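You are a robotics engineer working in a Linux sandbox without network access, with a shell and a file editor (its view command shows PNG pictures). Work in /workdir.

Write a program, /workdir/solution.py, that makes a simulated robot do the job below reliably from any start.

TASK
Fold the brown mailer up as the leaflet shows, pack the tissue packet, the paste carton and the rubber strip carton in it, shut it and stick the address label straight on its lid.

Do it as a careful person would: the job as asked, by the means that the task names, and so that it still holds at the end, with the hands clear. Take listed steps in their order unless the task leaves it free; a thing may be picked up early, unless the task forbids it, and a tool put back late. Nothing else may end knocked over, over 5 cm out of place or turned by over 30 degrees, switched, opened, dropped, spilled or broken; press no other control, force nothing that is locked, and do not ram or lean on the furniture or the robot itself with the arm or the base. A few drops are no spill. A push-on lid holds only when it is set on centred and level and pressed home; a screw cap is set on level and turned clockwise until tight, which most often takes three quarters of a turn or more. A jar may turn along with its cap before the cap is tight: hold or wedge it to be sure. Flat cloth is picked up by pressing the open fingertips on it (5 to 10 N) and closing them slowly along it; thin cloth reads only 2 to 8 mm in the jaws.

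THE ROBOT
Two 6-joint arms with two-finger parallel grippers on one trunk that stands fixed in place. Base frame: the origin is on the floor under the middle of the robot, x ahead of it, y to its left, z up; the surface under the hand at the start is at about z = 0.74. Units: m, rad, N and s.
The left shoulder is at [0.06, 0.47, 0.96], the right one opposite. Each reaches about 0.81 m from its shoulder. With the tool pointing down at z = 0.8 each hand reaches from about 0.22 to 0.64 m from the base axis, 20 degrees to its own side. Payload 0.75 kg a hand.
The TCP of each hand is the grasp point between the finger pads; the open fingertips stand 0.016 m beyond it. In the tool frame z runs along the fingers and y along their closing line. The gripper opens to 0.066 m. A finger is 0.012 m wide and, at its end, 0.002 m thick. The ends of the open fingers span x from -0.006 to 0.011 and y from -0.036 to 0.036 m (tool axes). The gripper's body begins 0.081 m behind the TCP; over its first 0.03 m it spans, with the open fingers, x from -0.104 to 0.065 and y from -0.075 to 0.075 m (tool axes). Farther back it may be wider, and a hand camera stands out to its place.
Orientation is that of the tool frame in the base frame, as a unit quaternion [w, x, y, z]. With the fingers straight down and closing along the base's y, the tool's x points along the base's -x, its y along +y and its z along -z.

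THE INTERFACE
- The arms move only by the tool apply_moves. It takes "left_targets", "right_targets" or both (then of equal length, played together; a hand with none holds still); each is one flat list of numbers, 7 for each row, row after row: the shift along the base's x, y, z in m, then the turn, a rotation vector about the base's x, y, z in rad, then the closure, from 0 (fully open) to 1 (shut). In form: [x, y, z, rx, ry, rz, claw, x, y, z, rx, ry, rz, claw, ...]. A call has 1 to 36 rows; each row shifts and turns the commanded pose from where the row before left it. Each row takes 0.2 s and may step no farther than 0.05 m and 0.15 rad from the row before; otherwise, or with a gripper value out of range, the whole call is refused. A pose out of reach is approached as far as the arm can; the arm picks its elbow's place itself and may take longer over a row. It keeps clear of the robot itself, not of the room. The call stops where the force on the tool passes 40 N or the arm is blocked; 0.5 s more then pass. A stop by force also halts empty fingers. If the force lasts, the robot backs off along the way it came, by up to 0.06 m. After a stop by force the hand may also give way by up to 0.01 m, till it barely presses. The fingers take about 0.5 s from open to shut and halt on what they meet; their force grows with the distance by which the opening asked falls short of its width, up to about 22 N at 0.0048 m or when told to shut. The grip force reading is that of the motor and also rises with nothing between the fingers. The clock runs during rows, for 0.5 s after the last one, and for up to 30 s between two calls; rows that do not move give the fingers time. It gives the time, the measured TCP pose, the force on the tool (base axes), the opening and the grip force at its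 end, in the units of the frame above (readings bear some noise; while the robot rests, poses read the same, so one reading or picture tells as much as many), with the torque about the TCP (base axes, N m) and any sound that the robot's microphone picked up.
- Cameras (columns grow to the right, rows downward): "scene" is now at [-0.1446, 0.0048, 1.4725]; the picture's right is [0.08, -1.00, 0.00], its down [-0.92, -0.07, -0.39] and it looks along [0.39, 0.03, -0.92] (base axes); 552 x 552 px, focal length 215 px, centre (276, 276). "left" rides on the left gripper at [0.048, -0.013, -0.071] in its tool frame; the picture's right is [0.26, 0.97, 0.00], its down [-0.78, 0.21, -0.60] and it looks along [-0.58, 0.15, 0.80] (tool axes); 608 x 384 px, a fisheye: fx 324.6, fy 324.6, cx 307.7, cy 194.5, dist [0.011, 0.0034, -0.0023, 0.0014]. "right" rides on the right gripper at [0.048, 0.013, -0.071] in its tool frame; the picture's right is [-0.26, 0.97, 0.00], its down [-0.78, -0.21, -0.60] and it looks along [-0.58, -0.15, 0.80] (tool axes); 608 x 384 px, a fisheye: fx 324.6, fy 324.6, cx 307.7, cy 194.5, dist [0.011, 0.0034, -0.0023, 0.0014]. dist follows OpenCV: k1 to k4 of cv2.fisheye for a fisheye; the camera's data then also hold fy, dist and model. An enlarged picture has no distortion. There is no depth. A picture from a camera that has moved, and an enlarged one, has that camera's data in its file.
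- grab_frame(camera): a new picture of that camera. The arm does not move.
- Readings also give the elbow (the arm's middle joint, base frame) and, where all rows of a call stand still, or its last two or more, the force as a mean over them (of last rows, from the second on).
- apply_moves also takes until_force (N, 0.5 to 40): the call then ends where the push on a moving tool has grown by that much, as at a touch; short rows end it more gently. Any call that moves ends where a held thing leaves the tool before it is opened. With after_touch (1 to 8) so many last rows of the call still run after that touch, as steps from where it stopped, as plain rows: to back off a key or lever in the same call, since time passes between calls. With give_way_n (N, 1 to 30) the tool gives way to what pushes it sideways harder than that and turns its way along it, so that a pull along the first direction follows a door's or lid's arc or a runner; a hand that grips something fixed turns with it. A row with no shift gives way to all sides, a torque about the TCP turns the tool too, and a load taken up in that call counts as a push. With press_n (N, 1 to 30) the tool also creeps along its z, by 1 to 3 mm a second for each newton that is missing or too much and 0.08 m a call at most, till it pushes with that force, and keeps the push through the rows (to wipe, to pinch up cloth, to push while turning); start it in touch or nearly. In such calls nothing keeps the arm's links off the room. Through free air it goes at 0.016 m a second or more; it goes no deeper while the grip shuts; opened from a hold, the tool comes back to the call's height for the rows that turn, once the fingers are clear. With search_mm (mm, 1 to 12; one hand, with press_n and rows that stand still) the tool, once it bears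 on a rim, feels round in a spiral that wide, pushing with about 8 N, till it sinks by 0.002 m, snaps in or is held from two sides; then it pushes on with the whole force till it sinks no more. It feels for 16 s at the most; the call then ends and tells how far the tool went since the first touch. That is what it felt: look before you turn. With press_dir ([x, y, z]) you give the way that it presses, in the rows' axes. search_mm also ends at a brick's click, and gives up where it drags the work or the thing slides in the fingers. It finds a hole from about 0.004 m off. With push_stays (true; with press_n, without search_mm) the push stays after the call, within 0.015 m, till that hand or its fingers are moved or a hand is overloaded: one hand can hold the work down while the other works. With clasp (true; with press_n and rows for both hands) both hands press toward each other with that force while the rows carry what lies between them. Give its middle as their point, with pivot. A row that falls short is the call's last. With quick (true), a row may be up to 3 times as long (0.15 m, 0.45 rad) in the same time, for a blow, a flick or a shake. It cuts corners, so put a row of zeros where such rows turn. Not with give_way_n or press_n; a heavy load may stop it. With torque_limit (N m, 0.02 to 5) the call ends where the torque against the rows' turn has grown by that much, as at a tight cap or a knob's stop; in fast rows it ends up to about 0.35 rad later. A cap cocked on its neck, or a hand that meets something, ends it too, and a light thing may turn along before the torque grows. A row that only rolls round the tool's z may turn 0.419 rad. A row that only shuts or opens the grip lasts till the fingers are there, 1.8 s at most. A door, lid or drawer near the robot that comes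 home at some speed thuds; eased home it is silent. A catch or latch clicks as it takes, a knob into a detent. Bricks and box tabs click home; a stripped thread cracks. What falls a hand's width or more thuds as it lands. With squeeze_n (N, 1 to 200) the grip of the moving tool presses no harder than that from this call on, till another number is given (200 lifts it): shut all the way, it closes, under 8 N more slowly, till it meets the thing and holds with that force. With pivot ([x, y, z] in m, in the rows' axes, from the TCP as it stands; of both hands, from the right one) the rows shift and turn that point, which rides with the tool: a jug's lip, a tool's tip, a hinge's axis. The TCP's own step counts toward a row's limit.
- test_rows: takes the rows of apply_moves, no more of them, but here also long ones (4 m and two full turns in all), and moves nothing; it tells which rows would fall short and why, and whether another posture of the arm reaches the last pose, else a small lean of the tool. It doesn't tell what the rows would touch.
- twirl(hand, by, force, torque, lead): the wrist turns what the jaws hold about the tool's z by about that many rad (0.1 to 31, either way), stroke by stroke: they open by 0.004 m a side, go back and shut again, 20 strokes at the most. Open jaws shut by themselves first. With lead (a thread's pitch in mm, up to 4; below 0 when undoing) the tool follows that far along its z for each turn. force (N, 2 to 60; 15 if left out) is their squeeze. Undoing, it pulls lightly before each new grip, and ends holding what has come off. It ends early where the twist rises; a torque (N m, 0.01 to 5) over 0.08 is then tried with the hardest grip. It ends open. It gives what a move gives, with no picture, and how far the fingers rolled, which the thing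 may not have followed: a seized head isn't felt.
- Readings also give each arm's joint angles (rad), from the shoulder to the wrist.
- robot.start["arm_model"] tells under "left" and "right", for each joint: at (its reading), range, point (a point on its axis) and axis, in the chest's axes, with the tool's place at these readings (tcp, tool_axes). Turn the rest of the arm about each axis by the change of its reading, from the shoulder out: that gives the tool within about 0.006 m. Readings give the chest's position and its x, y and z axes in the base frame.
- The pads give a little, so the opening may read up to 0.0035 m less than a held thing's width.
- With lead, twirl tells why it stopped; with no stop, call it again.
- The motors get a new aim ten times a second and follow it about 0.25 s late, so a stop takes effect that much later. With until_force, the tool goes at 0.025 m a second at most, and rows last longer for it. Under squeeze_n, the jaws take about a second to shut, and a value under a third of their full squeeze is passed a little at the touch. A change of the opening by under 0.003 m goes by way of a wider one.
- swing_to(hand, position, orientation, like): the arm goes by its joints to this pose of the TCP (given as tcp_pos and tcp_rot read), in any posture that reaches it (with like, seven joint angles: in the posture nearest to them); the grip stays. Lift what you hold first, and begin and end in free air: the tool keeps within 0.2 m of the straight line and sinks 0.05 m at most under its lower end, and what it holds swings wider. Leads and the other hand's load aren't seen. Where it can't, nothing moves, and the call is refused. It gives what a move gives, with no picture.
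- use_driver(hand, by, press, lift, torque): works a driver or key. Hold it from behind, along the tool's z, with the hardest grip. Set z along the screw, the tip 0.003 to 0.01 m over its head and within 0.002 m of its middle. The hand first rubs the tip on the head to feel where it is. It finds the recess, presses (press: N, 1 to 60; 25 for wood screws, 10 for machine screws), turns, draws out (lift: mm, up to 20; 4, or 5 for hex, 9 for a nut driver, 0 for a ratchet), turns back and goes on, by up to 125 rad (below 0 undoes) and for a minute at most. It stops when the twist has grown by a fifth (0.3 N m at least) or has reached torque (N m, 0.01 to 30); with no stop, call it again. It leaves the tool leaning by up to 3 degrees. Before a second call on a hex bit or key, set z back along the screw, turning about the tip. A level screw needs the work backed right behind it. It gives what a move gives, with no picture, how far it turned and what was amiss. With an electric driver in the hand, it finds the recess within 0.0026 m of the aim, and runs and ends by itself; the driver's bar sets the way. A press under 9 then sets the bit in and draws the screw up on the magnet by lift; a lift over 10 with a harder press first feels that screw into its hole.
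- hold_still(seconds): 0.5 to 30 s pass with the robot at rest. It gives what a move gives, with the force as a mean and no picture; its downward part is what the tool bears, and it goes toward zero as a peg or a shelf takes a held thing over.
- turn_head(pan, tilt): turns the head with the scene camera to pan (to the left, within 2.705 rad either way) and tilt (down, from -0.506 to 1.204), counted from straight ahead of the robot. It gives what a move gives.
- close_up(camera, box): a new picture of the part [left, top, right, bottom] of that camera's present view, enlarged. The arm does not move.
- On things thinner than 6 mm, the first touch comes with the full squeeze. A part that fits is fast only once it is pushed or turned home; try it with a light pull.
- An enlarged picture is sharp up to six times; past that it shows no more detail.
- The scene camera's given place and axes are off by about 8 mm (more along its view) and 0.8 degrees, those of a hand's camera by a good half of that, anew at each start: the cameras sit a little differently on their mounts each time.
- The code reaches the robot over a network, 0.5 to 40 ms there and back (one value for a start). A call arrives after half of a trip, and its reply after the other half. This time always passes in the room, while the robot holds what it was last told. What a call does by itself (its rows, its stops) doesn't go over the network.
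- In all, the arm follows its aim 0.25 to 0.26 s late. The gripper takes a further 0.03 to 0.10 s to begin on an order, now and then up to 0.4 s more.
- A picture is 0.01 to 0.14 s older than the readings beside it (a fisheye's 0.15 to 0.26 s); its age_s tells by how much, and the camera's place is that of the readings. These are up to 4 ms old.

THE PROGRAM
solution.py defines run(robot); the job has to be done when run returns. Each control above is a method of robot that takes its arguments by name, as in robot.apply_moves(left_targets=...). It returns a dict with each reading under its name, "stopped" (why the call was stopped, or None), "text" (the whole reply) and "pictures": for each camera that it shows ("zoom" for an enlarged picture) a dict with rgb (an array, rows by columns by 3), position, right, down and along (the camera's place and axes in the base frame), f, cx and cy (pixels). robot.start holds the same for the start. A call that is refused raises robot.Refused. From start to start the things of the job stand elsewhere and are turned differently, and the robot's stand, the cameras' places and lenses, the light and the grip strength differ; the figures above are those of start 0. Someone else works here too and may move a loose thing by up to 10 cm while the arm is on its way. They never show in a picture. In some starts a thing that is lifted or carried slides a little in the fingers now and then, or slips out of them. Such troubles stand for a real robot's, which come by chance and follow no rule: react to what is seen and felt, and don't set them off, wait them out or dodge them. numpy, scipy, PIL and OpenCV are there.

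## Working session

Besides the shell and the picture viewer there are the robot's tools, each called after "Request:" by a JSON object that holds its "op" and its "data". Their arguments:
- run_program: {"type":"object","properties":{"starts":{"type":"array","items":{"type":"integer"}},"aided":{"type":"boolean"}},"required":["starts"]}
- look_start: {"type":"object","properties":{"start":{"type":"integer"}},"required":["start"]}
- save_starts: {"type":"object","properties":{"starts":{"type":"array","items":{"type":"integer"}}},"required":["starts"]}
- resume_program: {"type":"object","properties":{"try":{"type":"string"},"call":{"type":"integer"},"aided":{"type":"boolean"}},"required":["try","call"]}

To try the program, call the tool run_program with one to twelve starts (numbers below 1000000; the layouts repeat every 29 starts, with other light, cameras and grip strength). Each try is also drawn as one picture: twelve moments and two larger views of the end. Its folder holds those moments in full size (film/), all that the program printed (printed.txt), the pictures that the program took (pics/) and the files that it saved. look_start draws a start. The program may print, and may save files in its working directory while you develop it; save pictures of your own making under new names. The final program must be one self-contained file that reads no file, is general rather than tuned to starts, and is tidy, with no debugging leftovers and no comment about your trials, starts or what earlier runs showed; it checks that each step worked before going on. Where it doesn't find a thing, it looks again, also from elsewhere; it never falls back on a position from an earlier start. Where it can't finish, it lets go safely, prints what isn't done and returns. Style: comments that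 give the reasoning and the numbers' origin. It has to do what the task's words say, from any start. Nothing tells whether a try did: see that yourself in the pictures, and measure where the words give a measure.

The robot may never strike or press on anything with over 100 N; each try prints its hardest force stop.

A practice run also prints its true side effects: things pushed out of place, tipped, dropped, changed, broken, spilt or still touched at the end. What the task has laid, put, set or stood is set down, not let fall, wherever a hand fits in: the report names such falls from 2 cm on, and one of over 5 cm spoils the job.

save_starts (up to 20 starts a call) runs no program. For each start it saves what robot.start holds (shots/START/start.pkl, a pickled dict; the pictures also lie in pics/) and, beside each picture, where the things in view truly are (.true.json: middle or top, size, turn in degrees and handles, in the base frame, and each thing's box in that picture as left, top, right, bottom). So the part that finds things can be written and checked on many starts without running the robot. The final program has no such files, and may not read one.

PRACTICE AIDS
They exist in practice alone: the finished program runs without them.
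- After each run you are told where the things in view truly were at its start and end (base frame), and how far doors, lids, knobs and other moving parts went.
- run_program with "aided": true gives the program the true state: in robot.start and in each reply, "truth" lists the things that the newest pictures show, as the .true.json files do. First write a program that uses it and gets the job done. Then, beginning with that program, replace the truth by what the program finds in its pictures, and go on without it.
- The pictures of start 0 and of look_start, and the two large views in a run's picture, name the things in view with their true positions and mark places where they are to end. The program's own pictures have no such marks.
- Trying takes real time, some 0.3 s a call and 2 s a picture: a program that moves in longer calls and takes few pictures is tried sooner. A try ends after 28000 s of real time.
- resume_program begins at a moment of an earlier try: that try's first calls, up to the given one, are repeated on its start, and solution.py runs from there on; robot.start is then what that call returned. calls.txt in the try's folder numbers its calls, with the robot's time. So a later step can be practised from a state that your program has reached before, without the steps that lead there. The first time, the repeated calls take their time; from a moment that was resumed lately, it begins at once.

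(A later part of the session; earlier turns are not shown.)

```bash
cd /workdir; ls; wc -l src/*.py; cat src/i_lid.py
```

```text
__pycache__
build.sh
dev
last.sh
mont.py
my
pics
runs
shots
solution.py
src
start0
   407 src/a_motion.py
   189 src/b_vision.py
    60 src/c_mailer.py
   134 src/c_shapes.py
    61 src/c_view_mailer.py
   152 src/d_space.py
   165 src/e_calib.py
   113 src/e_watch.py
   194 src/f_fold.py
   203 src/g_sides.py
   102 src/h_pack.py
   114 src/i_lid.py
    71 src/j_label.py
    90 src/k_job.py
  2055 total


# ---------------------------------------------------------------- the lid

class Closer(Packer):

    def grip_tuck(self, arm):
        """Pinch the tuck by its side edge; gives the hand's pose and push for any angle of the tuck."""
        B, s, rest = self.box, arm.side, self.angles.get("tuck", 0)

        def pose(angle, out, roll):
            R, t = folded("tuck", {**self.angles, "tuck": angle})
            along = R @ [-np.cos(rad(out)), -s * np.sin(rad(out)), 0]
            return B(R @ [229, 60 * s, CARD / 2] + t), B.axes @ aim(along, R @ EZ * roll), 0, -EZ * 3

        how = self.pick(arm, [(out, roll) for out in (70, 80, 60) for roll in (s, -s)],
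                        lambda c: [pose(angle, *c) for angle in ((rest, 55, 112) if rest < 45 else (rest,))])
        tip, axes = pose(rest, *how)[:2]
        self.go(self.travel(arm, tip - axes[:, 2] * 0.035, axes, 0.04).to(tip), within=0.002)
        self.play(Path(arm).to(gap=0.003, steps=5).to(gap=0).wait(2).to(push=-EZ * 3))
        return lambda angle: pose(angle, *how)

    def leave_tuck(self, arm):
        self.play(Path(arm).to(push=0).to(gap=0.025).wait(2).by(-arm.goal_axes[:, 2] * 0.04), free=True)

    def fold_wing(self, s, top):
        """One finger pushes a wing round its crease; the other, behind the lid, lets the jaws set how far."""
        B, hand = self.box, self.arm_on(s)
        wing, rest = hand.name + " wing", self.angles.get(hand.name + " wing", 0)
        inward = B.axes @ folded("lid", self.angles)[0] @ EZ

        def pose(angle, ahead, pitch):
            R, t = folded(wing, {**self.angles, wing: angle})
            axes = B.axes @ side_on(s, ahead, pitch)
            gap = max(0, 36 * np.sin(rad(angle)) + CARD + np.interp(angle, [-10, 20, 125, 150], [0, 7, 7, 0])) * MM
            tip = B(R @ [158, 118 * s, np.interp(angle, [40, 130], [-2.5, 0])] + t) - finger(axes, gap, inward)
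            return tip, axes, gap, B.axes @ R @ EZ * np.interp(angle, [rest, rest + 16, 130, 150], [0, 2, 2, 0])

        how = self.pick(hand, [(ahead, pitch) for pitch in (25, 15, 35) for ahead in (0, 5, -5)],
                        lambda c: [pose(angle, *c) for angle in (rest - 22, 60, 100, top)])
        push = lambda angle: pose(angle, *how)
        tip, axes, gap, _ = push(rest - 22)
        self.go(self.travel(hand, tip - axes[:, 2] * 0.03, axes, gap).to(tip), within=0.002)
        self.sweep(hand, push, rest - 22, top, 5)
        self.dwell(5)
        self.sweep(hand, push, top, 82, 10, loaded=False)
        self.angles[wing] = 94
        self.play(Path(hand).by(-axes[:, 2] * 0.02), free=True)

    def open_wings(self):
        """Sides whose wing would land on the side wall: it has 1.4 mm to spare when square."""
        return [arm.side for arm in self.arms if self.angles.get(arm.name + " wing", 0) < 90.5]

    def fold_flaps(self):
        """One hand folds the tuck, or holds the lid by it, while the other folds its wing."""
        s = (self.open_wings() or [1])[0]
        holder, rest = self.arm_on(-s), self.angles.get("tuck", 0)
        tuck = self.grip_tuck(holder)
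        if rest < 45:
            # No farther than the lid's closing will bend it, for its spring is what holds the lid shut.
            self.sweep(holder, tuck, rest, 110, 4)
            self.dwell(4)
            self.sweep(holder, tuck, 110, 55, 5)
            self.angles["tuck"] = 55
        if self.open_wings():
            # A wing rests 0.64 degrees farther for each degree more that it was bent.
            rest = self.angles.get(self.arm_on(s).name + " wing", 0)
            self.fold_wing(s, 160 + (95 - rest) / 0.64 if rest > 80 else 160)
        self.leave_tuck(holder)

    def shut_lid(self):
        """One fingertip bends the tuck in and draws the lid down by it, while the other rides on the lid and presses it home."""
        B, tucker, presser = self.box, self.left, self.right
        back, rest = self.angles["back"], self.angles["tuck"]
        start = self.angles.get("lid", 0) + back - 90

        def bent(k):
            # From k = 46 on, k is the lid's angle from upright; its stiff crease has stood the back wall up by then.
            # At 111 degrees the tuck's end passes 6 to 11 mm inside the front wall, which it does with the lid at 55.
            lid, wall = np.interp(k, [0, 46, 100], [start - 3, 46, 100]), np.interp(k, [3, 16], [back, 90])
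            return {"back": wall, "lid": lid + 90 - wall, "tuck": np.interp(k, [0, 9, 28, 46], [rest - 13, rest + 16, 94, 111])}

        def on_tuck(k, first, last, pitch):
            # The fingertip stops above the front wall, and the tuck slides on past it.
            R, t = folded("tuck", bent(min(k, 61)))
            axes = B.axes @ side_on(1, np.interp(bent(k)["lid"], [5, 50], [first, last]), pitch)
            return B(R @ [229, 0, -2.5] + t), axes, 0, B.axes @ R @ [0.3, 0, 1] * np.interp(k, [3, 15, 45], [0, 1.8, 2.8])

        def on_lid(k, follow, pitch):
            R, t = folded("lid", bent(k))
            axes = B.axes @ Ry(rad(follow * (90 - bent(k)["lid"]))) @ side_on(-1, 0, pitch)
            return (B(R @ [157, -25, np.interp(k, [20, 36], [-11, -5])] + t), axes, 0,
                    B.axes @ R @ EZ * np.interp(k, [30, 42, 60, 85], [0, 2, 3, 8]))

        tuck = self.pick(tucker, [(first, last, pitch) for pitch in (60, 65, 70) for first in (15, 30) for last in (50, 60, 70)],
                         lambda c: [on_tuck(k, *c) for k in (0, 25, 45, 61)])
        ride = self.pick(presser, [(follow, pitch) for pitch in (30, 35) for follow in (0.8, 1, 0.6)],
                         lambda c: [on_lid(k, *c) for k in (20, 40, 65, 90)])
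        tip, axes = on_tuck(0, *tuck)[:2]
        self.go(self.travel(tucker, tip - axes[:, 2] * 0.02, axes, 0).to(tip), within=0.002)
        self.sweep(tucker, lambda k: on_tuck(k, *tuck), 0, 20, 1.5)
        self.angles.update(bent(20))
        self.go(self.travel(presser, *on_lid(20, *ride)[:2], 0), within=0.002)
        for a, b in ((20, 46), (46, 73)):
            paths = Path(tucker), Path(presser)
            for k in np.arange(a, b) + 1:
                paths[0].to(*on_tuck(k, *tuck), steps=1)
                paths[1].to(*on_lid(k, *ride), steps=1)
            self.play(*paths)
        self.play(Path(tucker).to(push=0).by(B.axes @ [-0.03, 0.02, 0.015], speed=0.05), free=True)
        self.sweep(presser, lambda k: on_lid(k, *ride), 73, 92, 2)
        self.dwell(8)
        self.angles.update(bent(90), tuck=90)
        self.let_go(presser, 0.03)
```

```bash
cd /workdir; cat src/k_job.py src/j_label.py; cat dev/harness.py dev/e1.py dev/e8.py
```

```text
# ---------------------------------------------------------------- the job

TRIES = 7     # of each step; some take three goes when all is well


class Job(Labeller):

    def get_clear(self):
        """After a mishap: end all pushes, let go of all but the label, and draw the hands straight back out of the card."""
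        self.carried = self.carried if self.carried == "label" else None
        low = [arm for arm in self.arms if arm.pose()[0][2] < 0.95]
        # The hand that holds the mailer down is the last to go.
        low.sort(key=lambda arm: arm.gap < 0.001 < arm.width)
        for arm in self.arms:
            arm.let_be()
        with suppress(Failed):
            self.play(*[Path(arm).wait(2) for arm in self.arms])
        for arm in low:
            arm.let_be()
            axes, room, body = arm.goal_axes, self.room(arm, mailer=False), hand_balls(arm.side, 0)[10:]
            tips = [arm.goal - axes[:, 2] * back + EZ * up for back in (0.1, 0.08, 0.06, 0.04, 0) for up in (0.01, 0.04)]
            tips = [tip for tip in tips if arm.ease(tip, axes) > 0.05
                    and room.clearance(*arm_balls(arm.side, arm.joints(tip, axes) + arm.offset, body)) > 0]
            gap = min(OPENING, arm.width + 0.03) if arm.width > arm.gap + 0.001 and not self.carried else arm.gap
            with suppress(Failed):
                self.play(Path(arm).to(gap=gap).wait(2).to(tips[0] if tips else arm.goal + EZ * 0.04, speed=0.06))
            arm.let_be()

    def get_to_know(self):
        self.calibrate()
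        self.find_leaflet()
        self.find_label()

    def turn_back_up(self):
        if self.angles[self.roles()[1].name + " wing"] > 10 or self.angles["back"] > 8:
            self.raise_back()
        else:
            self.crease_wing()

    def plan(self):
        """The steps in the leaflet's order: what each is called, how to tell that it is done, and how to do it."""
        angle = lambda panel: self.angles[panel]
        shut = "shutting the lid", lambda: angle("back") + angle("lid") > 173, self.shut_lid
        return [
            ("finding the things", lambda: self.label is not None, self.get_to_know),
            ("moving the goods out of the way", lambda: not self.in_the_way(self.find_goods()), self.set_aside),
            ("folding the back wall up", lambda: angle("back") > 65, self.turn_back_up),
            ("folding the front wall up", lambda: angle("front") > 70, self.raise_front),
            *((f"folding the {arm.name} ears in", lambda s=arm.side: not self.open_ears(s), partial(self.fold_ears, arm.side)) for arm in self.arms),
            *((f"folding the {arm.name} side wall", lambda arm=arm: self.locked[arm.side] and angle(arm.name + " outer") > 75,
               partial(self.fold_side, arm.side)) for arm in self.arms),
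            ("packing the goods", lambda: not self.find_goods(), self.pack_next),
            ("folding the lid's tuck and wings", lambda: angle("tuck") > 45 and not self.open_wings(), self.fold_flaps),
            shut,
            ("sticking the label on", self.labelled, self.stick_label),
            shut]

    def achieve(self, what, done, step):
        """Do a step, look, and do it again for as long as the look shows it undone."""
        for _ in range(TRIES):
            if done():
                return
            try:
                step()
            except Failed as mishap:
                print(f"{what}: {mishap}")
                self.get_clear()
            if self.head is not None:
                self.look()
        if not done():
            raise Failed(f"{what} didn't succeed")

    def work(self, steps):
        for k, step in enumerate(steps):
            try:
                self.achieve(*step)
            except (Failed, self.robot.Refused) as reason:
                self.get_clear()
                with suppress(Failed):
                    self.park()
                print(f"Gave up: {reason}. Not done:", "; ".join(dict.fromkeys(what for what, _, _ in steps[k:])))
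                return
        print("The mailer is folded, packed, shut and labelled.")


def run(robot):
    job = Job(robot)
    job.work(job.plan())


# ---------------------------------------------------------------- the label

LABEL_PLACE = 1.5, -20  # its middle on the lid, as the leaflet's view from above shows it
LID_Z = 61
PINCH = -16, -30        # on its overhanging corner, clear of the feeder's peeling plate


class Labeller(Closer):

    def label_hand(self, frame, pitch):
        """Jaws one over the other, from the right and turned away from the plate; the label bends only along its length."""
        return frame.axes @ Rx(rad(-pitch)) @ side_on(-1, 16, 0) @ Rz(np.pi / 2)

    def take_label(self):
        hand = self.right
        self.find_label()
        for _ in range(4):
            was = self.label
            self.go(self.travel(hand, was(PINCH[0] - 5, PINCH[1] - 40, LABEL_Z + 45), self.label_hand(was, 25), 0.05), within=0.002)
            self.spot_label()
            if np.linalg.norm(self.label.origin - was.origin) < 0.012:
                break
        tip, axes = self.label(*PINCH, LABEL_Z), self.label_hand(self.label, 10)
        self.go(Path(hand).to(tip - axes[:, 2] * 0.03, axes, 0.02))
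        self.go(Path(hand).to(tip, speed=0.04))
        self.play(Path(hand).to(gap=0.003, steps=5).to(gap=0).wait(3))
        if hand.width > 0.002:
            raise Blocked("the fingers caught the feeder with the label")
        # Lifted by one end, it peels off with under 1 N.
        self.carried = "label"
        self.play(Path(hand).by(self.label.axes @ [0, 0.006, 0.026], speed=0.015).by(self.label.axes @ [-0.015, 0.005, 0.025], speed=0.04), free=True)

    def dab(self, y, stay=False):
        B, hand = self.box, self.left
        self.play(self.travel(hand, B(LABEL_PLACE[0], y, 72), B.axes @ leaning(1, 30), 0), free=True)
        self.settle(hand, within=0.002)
        self.play(Path(hand).to(B(LABEL_PLACE[0], y, 60), speed=0.025).to(push=-EZ * 5).wait(4))
        if not stay:
            self.play(Path(hand).to(push=0).by(EZ * 0.012), free=True)

    def stick_label(self):
        """Lay the label on from its free end, hold it down, and slide the finger out from under its glue."""
        B, hand, (x, y) = self.box, self.right, LABEL_PLACE
        if self.carried != "label":
            self.take_label()
        # Held at 22 degrees it hangs at 27, its free end 6 mm short of where it will lie and 30 mm under the fingers.
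        tip, axes = B(x + PINCH[0], y + PINCH[1] + 7, 103), self.label_hand(B, 22)
        self.go(self.travel(hand, tip, axes, carries=[[0, 0, z, 0.025] for z in (0.04, 0.07)]))
        hangs = self.find_white(Frame(*B(x, y, 0)[:2], B.yaw), 50, 94, rad(-27))
        if hangs is None:
            self.carried = None
            raise Blocked("the label isn't in the fingers")
        spin = Rz(B.yaw - hangs.yaw)
        tip = B(x, y + 2, 0) + spin @ (hand.pose()[0] - hangs.origin)
        self.go(Path(hand).to(tip, spin @ axes, speed=0.05))
        self.carried = None
        self.play(Path(hand).by(-EZ * 0.014, speed=0.02).by(B.axes @ [0, -0.004, -0.013], speed=0.015).by(B.axes @ [0, -0.002, -0.01], speed=0.015))
        for along in (31, 19, 7):
            self.dab(y + along)
        self.dab(y - 6, stay=True)
        self.play(Path(hand).by(EZ * 0.003, gap=0.008, steps=4).wait(2).by(B.axes @ [0, -0.015, 0.002], speed=0.015)
                  .by(B.axes @ [0, -0.03, 0.02]), free=True)
        self.play(Path(self.left).to(push=0).by(EZ * 0.012), free=True)
        self.park(hand)
        for along in (-19, -31):
            self.dab(y + along)

    def labelled(self):
        return self.carried is None and self.find_white(self.box, 70, LID_Z) is not None
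"""Dev only: call counting, checkpoints for resume_program, truth printing."""
import pickle, glob, os, time
from PIL import Image
np.set_printoptions(precision=1, suppress=True, linewidth=200)
class Counted:
    def __init__(s, robot, n=0):
        s._r=robot; s.n=n; s.start=robot.start; s.Refused=robot.Refused; s.truth={}; s.t=0; s.strict=True; s.note(robot.start)
    def note(s,r):
        for t in r.get('truth',[]) or []: s.truth[t['name']]=dict(t,n=s.n)
        s.t=r.get('t',s.t)
    def __getattr__(s,k):
        f=getattr(s._r,k)
        def g(**kw):
            r=f(**kw); s.n+=1; s.note(r)
            if r.get('stopped'):
                print('   STOP',s.n,r['stopped'][11:70])
                if s.strict: raise SystemExit
            for l in r.get('text','').split('\n'):
                if 'sound' in l.lower() or 'click' in l.lower(): print('   SOUND',s.n,l[:150])
            if k=='apply_moves' and ('short' in r['text'] or 'reach' in r['text']): print('   TEXT',s.n,[l for l in r['text'].split('\n') if 'short' in l or 'reach' in l][0][:200])
            return r
        return g
def ckpt(c,name):
    c.take(c.robot.hold_still(seconds=0.5))
    rb=c.robot; c.robot=None
    pickle.dump((rb.n,{k:(v if not isinstance(v,(Arm,tuple)) or k=='head' else None) for k,v in c.__dict__.items() if k not in('left','right','arms')},c.left.__dict__,c.right.__dict__),open(f'ck_{name}.pkl','wb')) if False else None
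    import io
    class P(pickle.Pickler):
        def reducer_override(s,o):
            if isinstance(o,type) and globals().get(o.__name__) is o and o.__module__==Arm.__module__: return eval,("__import__('builtins')._G[%r]"%o.__name__,)
            return NotImplemented
    with open(f'ck_{name}.pkl','wb') as f: P(f).dump((rb.n,c))
    c.robot=rb; print(f'<{name} {rb.n}>',end='')
def restore(robot,run,name,cls=None):
    import builtins; builtins._G=globals()
    n,c=pickle.load(open(glob.glob(f'/workdir/runs/{run}*/ck_{name}.pkl')[0],'rb'))
    if cls: c.__class__=cls
    if not hasattr(c,'angles'): c.angles={}
    c.robot=Counted(robot,n); c.take(robot.start)
    for a in c.arms:
        if not hasattr(a,'push'): a.push=np.zeros(3); a.loaded_q=a.goal_q.copy()
    return c
SHORT={'front wall':'F','back wall':'B','lid':'Lid','tuck flap':'Tk','left front ear':'lfe','right front ear':'rfe','left back ear':'lbe','right back ear':'rbe','left outer wall':'lo','left wall top':'lt','left inner wall':'li','right outer wall':'ro','right wall top':'rt','right inner wall':'ri','left lid wing':'lw','right lid wing':'rw'}
SEEN={}
def state(c):
    T=c.robot.truth; out=[]
    for k,v in SHORT.items():
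        t=T.get('brown mailer '+k)
        if t and t['n']>=c.robot.n-1 and abs(t['now']-SEEN.get(k,0))>1.5: SEEN[k]=t['now']; out.append(f"{v}={t['now']:.0f}")
    m=T.get('brown mailer')
    if m: out.append('box%s yaw%.0f tilt%s'%(c.blank.local(np.array(m['centre'])).round(1),m['yaw']+90,m['tilt']))
    return ' '.join(out)
def show(c,tag,hands=(),save=True):
    v=c.scene_view(c.box([[-110,160,0],[-110,-160,0],[130,0,150]])); k=len(glob.glob('s_*.png'))
    Image.fromarray(v.rgb).save(f's_{k:02d}_{tag}.png')
    print(tag,'|',state(c),'|',' '.join('%s tip%s err%s w%.1f'%(a.name[0],c.box.local(a.pose()[0]),a.error()/MM,a.width/MM) for a in c.arms if a.goal[2]<0.96))
    for a in hands: Image.fromarray(c.picture(a.name).rgb).save(f's_{k:02d}_{tag}_{a.name[0]}.png')
    return v
def sync_truth(c):
    c.picture('scene'); m=c.robot.truth['brown mailer']; c.box=Frame(*(np.array(m['centre'][:2])+c.truth_off),rad(m['yaw']+90))
def lean(a,out,ahead=0,roll=0):
    return Rx(rad(-out*a.side))@Ry(rad(ahead))@Rz(rad(roll*a.side))@DOWN
def ang(c,k):
    t=c.robot.truth.get('brown mailer '+{v:n for n,v in SHORT.items()}[k])
    return t['now'] if t and t['n']>=c.robot.n-1 else np.nan
def Fest(a): return a.felt()
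def zoom(c,a,p,tag,half=32):
    v=View(c.robot.grab_frame(camera=a.name)['pictures'][a.name]) if not hasattr(c,'_hv') else c._hv
    c._hv=v; v.place,v.axes=camera_pose(a,a.q+a.offset); at=np.clip(v.project(np.asarray(p)),half,v.size-half)
    z=c.picture(a.name,[*(at-half),*(at+half)]); Image.fromarray(z.rgb).save(f"s_{len(glob.glob('s_*.png')):02d}_{tag}.png")
def tsync(c):
    c.picture('scene'); m=c.robot.truth['brown mailer']
    if not hasattr(c,'truth_off'): c.truth_off=np.array([0.003,-0.005])
    c.box=Frame(*(np.array(m['centre'][:2])+c.truth_off),rad(m['yaw']+90)); return c.box

LONG={'front':'F','back':'B','lid':'Lid','tuck':'Tk',**{f'{n} {k}':n[0]+v for n in('left','right') for k,v in(('front ear','fe'),('back ear','be'),('outer','o'),('top','t'),('inner','i'),('wing','w'))}}
TOP=[globals()[k] for k in('Job','Labeller','Closer','Packer','Builder','Folder') if k in globals()][0]
class Dev(TOP):
    leaflet=None; clicks=0
    def look(c,*arms,tag='look'):
        c.park(*arms); c.picture('scene'); m=c.robot.truth['brown mailer']
        if not hasattr(c,'truth_off'): c.truth_off=c.blank.origin[:2]-np.array(getattr(c,'truth0',[0.341,-0.026]))
        c.box=Frame(*(np.array(m['centre'][:2])+c.truth_off),rad(m['yaw']+90))
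        if not hasattr(c,'angles'): c.angles={}
        for k,v in LONG.items():
            t=c.robot.truth.get('brown mailer '+{v:n for n,v in SHORT.items()}[v])
            if t: c.angles[k]=t['now']
        if np.isfinite(backang(c)): c.angles['back']=backang(c)
        print(tag,' '.join('%s=%.0f'%(LONG[k],v) for k,v in c.angles.items() if abs(v)>0.6),state(c).split('box')[-1])
        c.goods={}
        for k in GOODS:
            t=c.robot.truth.get(k)
            if t: c.goods[k]=Frame(*(np.array(t['centre'][:2])+c.truth_off),rad(t['yaw']))
        if m['tilt']>5: raise SystemExit
    def play(c,*p,**k):
        r=Folder.play(c,*p,**k)
        if getattr(c,"talk",0)>bool(k.get("free")) or max(np.linalg.norm(q.arm.error()) for q in p)>0.018: print('    ',' '.join('%s %s F%s'%(q.arm.name[0],c.box.local(q.arm.pose()[0]),q.arm.felt()) for q in p),state(c))
        return r
    def route(c,arm,*k):
        cl=c.room(arm).clearance(*arm_balls(arm.side,k[1]+arm.offset,k[2]))
        if cl<-0.001: print('    END CLEARANCE',arm.name,round(cl,3))
        t0=time.process_time(); w=Folder.route(c,arm,*k)
        if len(w)>2 and getattr(c,'talk',0): print('    route',arm.name,len(w),'%.1fs'%(time.process_time()-t0))
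        return w
def begin(robot):
    c=Dev(Counted(robot)); c.calibrate()
    c.truth0=c.robot.truth['brown mailer']['centre'][:2]
    if c.truth0[0]<0.26: c.leaflet=Frame(*c.blank(360,0,0)[:2])
    elif c.truth0[0]<0.29: c.leaflet=Frame(*c.blank(295,0,0)[:2])
    print('blank',c.blank.origin/MM,c.truth0); return c
def backang(c,n0=None):
    """Back wall's angle from where lid, wings or tuck are (the wall itself is often hidden from the truth list)."""
    T=c.robot.truth; m=T['brown mailer']; F=Frame(*m['centre'][:2],rad(m['yaw']+90)); n0=n0 or c.robot.n-1
    t=T.get('brown mailer back wall')
    if t and t['n']>=n0: return t['now']
    A={k:T['brown mailer '+{v:n for n,v in SHORT.items()}[v]]['now'] for k,v in LONG.items() if 'brown mailer '+{v:n for n,v in SHORT.items()}[v] in T}
    for k,pn,at in(('lid','lid',151.3),('tuck flap','tuck',223.5),('right lid wing','right wing',151),('left lid wing','left wing',151)):
        t=T.get('brown mailer '+k)
        if t and t['n']>=n0:
            p=F.local(np.array(t['centre'])); m=on_panel(pn,{**A,'back':0},[at,0 if 'wing' not in k else 106*(1 if 'left' in k else -1),1.3])
            return np.degrees(np.arctan2(p[2]-1.3,p[0]-47.5)-np.arctan2(m[2]-1.3,m[0]-47.5))
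    return np.nan

def goods(c):
    c.picture('scene')
    for k in GOODS:
        t=c.robot.truth[k]; print('  ',k[:6],c.box.local(np.array(t['centre'])+[*c.truth_off,0]),t['yaw'],'tilt',t.get('tilt'),'' if t['n']>=c.robot.n-1 else 'stale')

def vdata(v): return dict(png=cv2.imencode('.png',v.rgb)[1],position=v.place,right=v.axes[:,0],down=v.axes[:,1],along=v.axes[:,2],f=v.f[0],fy=v.f[1],cx=v.centre[0]+.5,cy=v.centre[1]+.5,dist=v.dist)
def fr(f): return None if f is None else (*f.origin[:2],f.yaw)
def log(c,kind,v,**kw):
    pickle.dump(dict(kind=kind,view=vdata(v),n=c.robot.n,box=fr(c.box),blank=fr(c.blank),angles=dict(c.angles),goods={k:fr(f) for k,f in c.goods.items()},label=fr(c.label),arms=[(a.q+a.offset,a.width) for a in c.arms],truth=c.robot.truth,off=c.truth_off,**kw),open('d_%03d_%s.pkl'%(c.robot.n,kind),'wb'))
def extent(c):
    P=np.concatenate([on_panel(k,c.angles,[[*p,0] for p in v[3]]) for k,v in PANELS.items()])
    return c.box(np.concatenate([P+[25*i,25*j,0] for i in(1,-1) for j in(1,-1)]))
def tframe(c,name,add=0):
    t=c.robot.truth[name]; return Frame(*(np.array(t['centre'][:2])+c.truth_off),rad(t['yaw']+add))
def true_angles(T,n0):
    A={}; m=T['brown mailer']; F=Frame(*m['centre'][:2],rad(m['yaw']+90))
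    for k,s in LONG.items():
        t=T.get('brown mailer '+{v:n for n,v in SHORT.items()}[s])
        if t and t['n']>=n0: A[k]=t['now']
    for w,sg in(('front',-1),('back',1)):
        for side in('left','right'):
            t=T.get(f'brown mailer {side} {w} ear')
            if w not in A and t and t['n']>=n0:
                p=F.local(np.array(t['pivot'])); A[w]=np.degrees(np.arctan2(p[2]-1.3,sg*p[0]-47.5))
    return A
class Aided(TOP):
    """Real vision; the truth is only printed beside it, and pictures are logged."""
    said={}; seen={}; leaflet=None; clicked=False; tries=5; carried=None; label=None; goods={}; truth_off=np.zeros(2)
    def scene_view(c,p): c.v=TOP.scene_view(c,p); return c.v
    def hand_view(c,a): c.v=TOP.hand_view(c,a); return c.v
    def log(c,kind,**kw): log(c,kind,c.v,**kw)
    def __getstate__(c): return {k:v for k,v in c.__dict__.items() if k!='v'}
    def calibrate(c):
        TOP.calibrate(c); print('blank',c.blank.origin[:2]/MM,c.nsights,[a.mount_fit for a in c.arms])
        if c.robot.truth: c.truth0=c.robot.truth['brown mailer']['centre'][:2]; c.truth_off=c.blank.origin[:2]-np.array(c.truth0)
    def solve_offsets(c,s): c.nsights=[len(v) for v in s.values()]; return TOP.solve_offsets(c,s)
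    def regain(c,gaps):
        import inspect
        print('     in',[f.function for f in inspect.stack(0)[1:7] if f.function not in('play','go','settle','sweep','achieve','work','<lambda>')],*['%s%s w%.0f F%s'%(a.name[0],c.box.local(a.pose()[0]).round(),a.width/MM,a.force.round()) for a in gaps])
        TOP.regain(c,gaps)
    def look(c,*arms):
        was=dict(box=fr(c.box),angles=dict(c.angles),seen=dict(c.seen))
        try: TOP.look(c,*arms)
        finally:
            n0=c.robot.n; T={}; d=''
            if c.robot.truth:
                c.picture('scene'); T=true_angles(c.robot.truth,n0); m=c.robot.truth['brown mailer']; F=tframe(c,'brown mailer',90); e=F.local(c.box.origin)[:2]
                if np.linalg.norm(e)>3 or abs(F.yaw-c.box.yaw)>0.025: d='d%s%.1f'%(e,np.degrees(c.box.yaw-F.yaw))
                if m['tilt']>2: d+=' TILT%d'%m['tilt']
            c.log('look',n0=n0,was=was)
            inside=lambda k:c.locked.get({'l':1,'r':-1}.get(k[0]) if ' ' in k else 0) and k.split()[-1] in('ear','top','inner')
            wrong=lambda k:not inside(k) and abs(T.get(k,c.angles[k])-c.angles[k])>(2 if 'wing' in k and c.angles[k]>60 else 6); new=lambda k:not inside(k) and abs(c.angles[k]-c.said.get(k,0))>(4 if c.angles[k]>12 else 12)
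            print(' L%d'%n0,' '.join('%s=%.0f'%(LONG[k],v)+('/%.0f'%T[k] if wrong(k) else '') for k,v in c.angles.items() if new(k) or wrong(k)),'(%.0f %.0f %.0f)'%(*c.box.origin[:2]/MM,np.degrees(c.box.yaw)),d,'q%.2f'%LAST['q'] if LAST['q']<0.68 else '')
            c.said={k:v if new(k) else c.said.get(k,0) for k,v in c.angles.items()}
    def off(c,k,f,add=0,tol=5):
        if c.robot.truth.get(k,{'n':-9})['n']>=c.robot.n-3:
            F=tframe(c,k,add); e=F.local(f.origin)[:2]; a=(np.degrees(f.yaw-F.yaw)+90)%180-90
            if np.linalg.norm(e)>tol or abs(a)>3: print('   off',k[:6],e,'%.0f'%a)
    def find_goods(c):
        c.log('goods') if False else None; v=[]; sv=c.scene_view
        c.scene_view=lambda p:(v.append(sv(p)),v[-1])[1]
        try: return TOP.find_goods(c)
        finally:
            del c.scene_view; log(c,'goods',v[0])
            for k,f in c.goods.items(): c.off(k,f,tol=9)
    def spot(c,name):
        try: TOP.spot(c,name)
        finally: c.log('spot',name=name)
        c.off(name,c.goods[name],tol=8)
    def note(c,tag): pass
    def view_from_above(c,*a): print('   ABOVE',c.robot.n); return TOP.view_from_above(c,*a)
    def find_white(c,*a,**k):
        f=TOP.find_white(c,*a,**k); c.log('white',args=(fr(a[0]),*a[1:])); 
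        if f is not None: c.off('address label',f,90,8 if a[2]==LABEL_Z else 3)
        if a[2]!=LABEL_Z and f is not None: print('   white z%d'%a[2],'' if f is None else '%s %.1f'%(c.box.local(f.origin)[:2],np.degrees(f.yaw-c.box.yaw)))
        return f
    def spot_label(c):
        try: TOP.spot_label(c)
        finally: c.log('spotlabel')
        c.off('address label',c.label,90,8)
    def settle(c,*arms,**k):
        e0=[a.error()/MM for a in arms]; ok=TOP.settle(c,*arms,**k)
        if not ok: print('   UNSETTLED',c.robot.n,*['%s at%s e0%s e%s'%(a.name[0],c.box.local(a.goal),e,a.error()/MM) for a,e in zip(arms,e0)])
        return ok
    def route(c,arm,*k):
        cl=c.room(arm).clearance(*arm_balls(arm.side,k[1]+arm.offset,k[2]))
        if cl<-0.003: print('    END CLEARANCE',c.robot.n,arm.name,round(cl,3))
        return TOP.route(c,arm,*k)
    def mark(c,name):
        if name=='packed' and c.robot.truth:
            c.picture('scene'); print('  ',*['%s%s%.0f/%s'%(k[0],c.box.local(tframe(c,k).origin)[:2],np.degrees(tframe(c,k).yaw-c.box.yaw)%180,c.robot.truth[k]['tilt']) for k in GOODS])
        ckpt(c,name)
    def achieve(c,what,done,step):
        global TRIES; TRIES=c.tries+2*('goods' in what or 'back' in what); n=c.robot.n
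        TOP.achieve(c,what,done,step); tag=TAGS[[s[0] for s in c.plan()].index(what)]
        if tag and c.robot.n>n: c.mark(tag)
TAGS=['','aside','back','walls','','ears','left','right','packed','flaps','shut','label']
LAST={'q':1}; _fit=fit_mailer
def fit_mailer(*a): r=_fit(*a); LAST['q']=r[2]; return r
def onward(c,tag):
    if not hasattr(c,'locked'): c.locked={1:TAGS.index(tag)>=6,-1:TAGS.index(tag)>=7}
    c.robot.strict=False; c.work(c.plan()[TAGS.index(tag)+1:])
class Trace(Aided):
    """Prints hands and truth after every call while c.talk is set."""
    talk=0; pics=()
    def play(c,*p,**k):
        try: return Aided.play(c,*p,**k)
        finally:
            if c.talk:
                T=c.robot.truth; A=true_angles(T,c.robot.n); F=tframe(c,'brown mailer',90); o=''
                for n,v in A.items():
                    if abs(v-SEEN.get(n,0))>1.9: SEEN[n]=v; o+=' %s=%.0f'%(LONG[n],v)
                b=np.r_[c.box.local(F.origin)[:2],np.degrees(F.yaw-c.box.yaw)]
                if abs(b-SEEN.get('box',0)).max()>1: SEEN['box']=b; o+=' box%s'%b.round()
                if T['brown mailer']['tilt']>1: o+=' tilt%d'%T['brown mailer']['tilt']
                print(c.robot.n,*['%s%s w%.0f F%s'%(q.arm.name[0],c.box.local(q.arm.pose()[0]).round(),q.arm.width/MM,q.arm.felt().round()) for q in p],o)
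                for a in c.pics: Image.fromarray((c.picture(a) if a!='scene' else c.view_of(c.box,130,40)).rgb).save(f"s_{len(glob.glob('s_*.png')):02d}_{c.robot.n}.png")
np.set_printoptions(formatter={'float_kind':lambda v:('%.1f'%v).replace('.0','') if abs(v)>=.05 else '0'})
class T(Trace):
    def seat_tab(c,s): c.talk=1; Trace.seat_tab(c,s)
    def press_side(c,s):
        try: Trace.press_side(c,s)
        finally: c.talk=0
def run(robot):
    onward(restore(robot,'082_start10','ears',T),'ears')
def run(robot):
    c=Aided(Counted(robot)); c.robot.strict=False
    c.work(c.plan())
```

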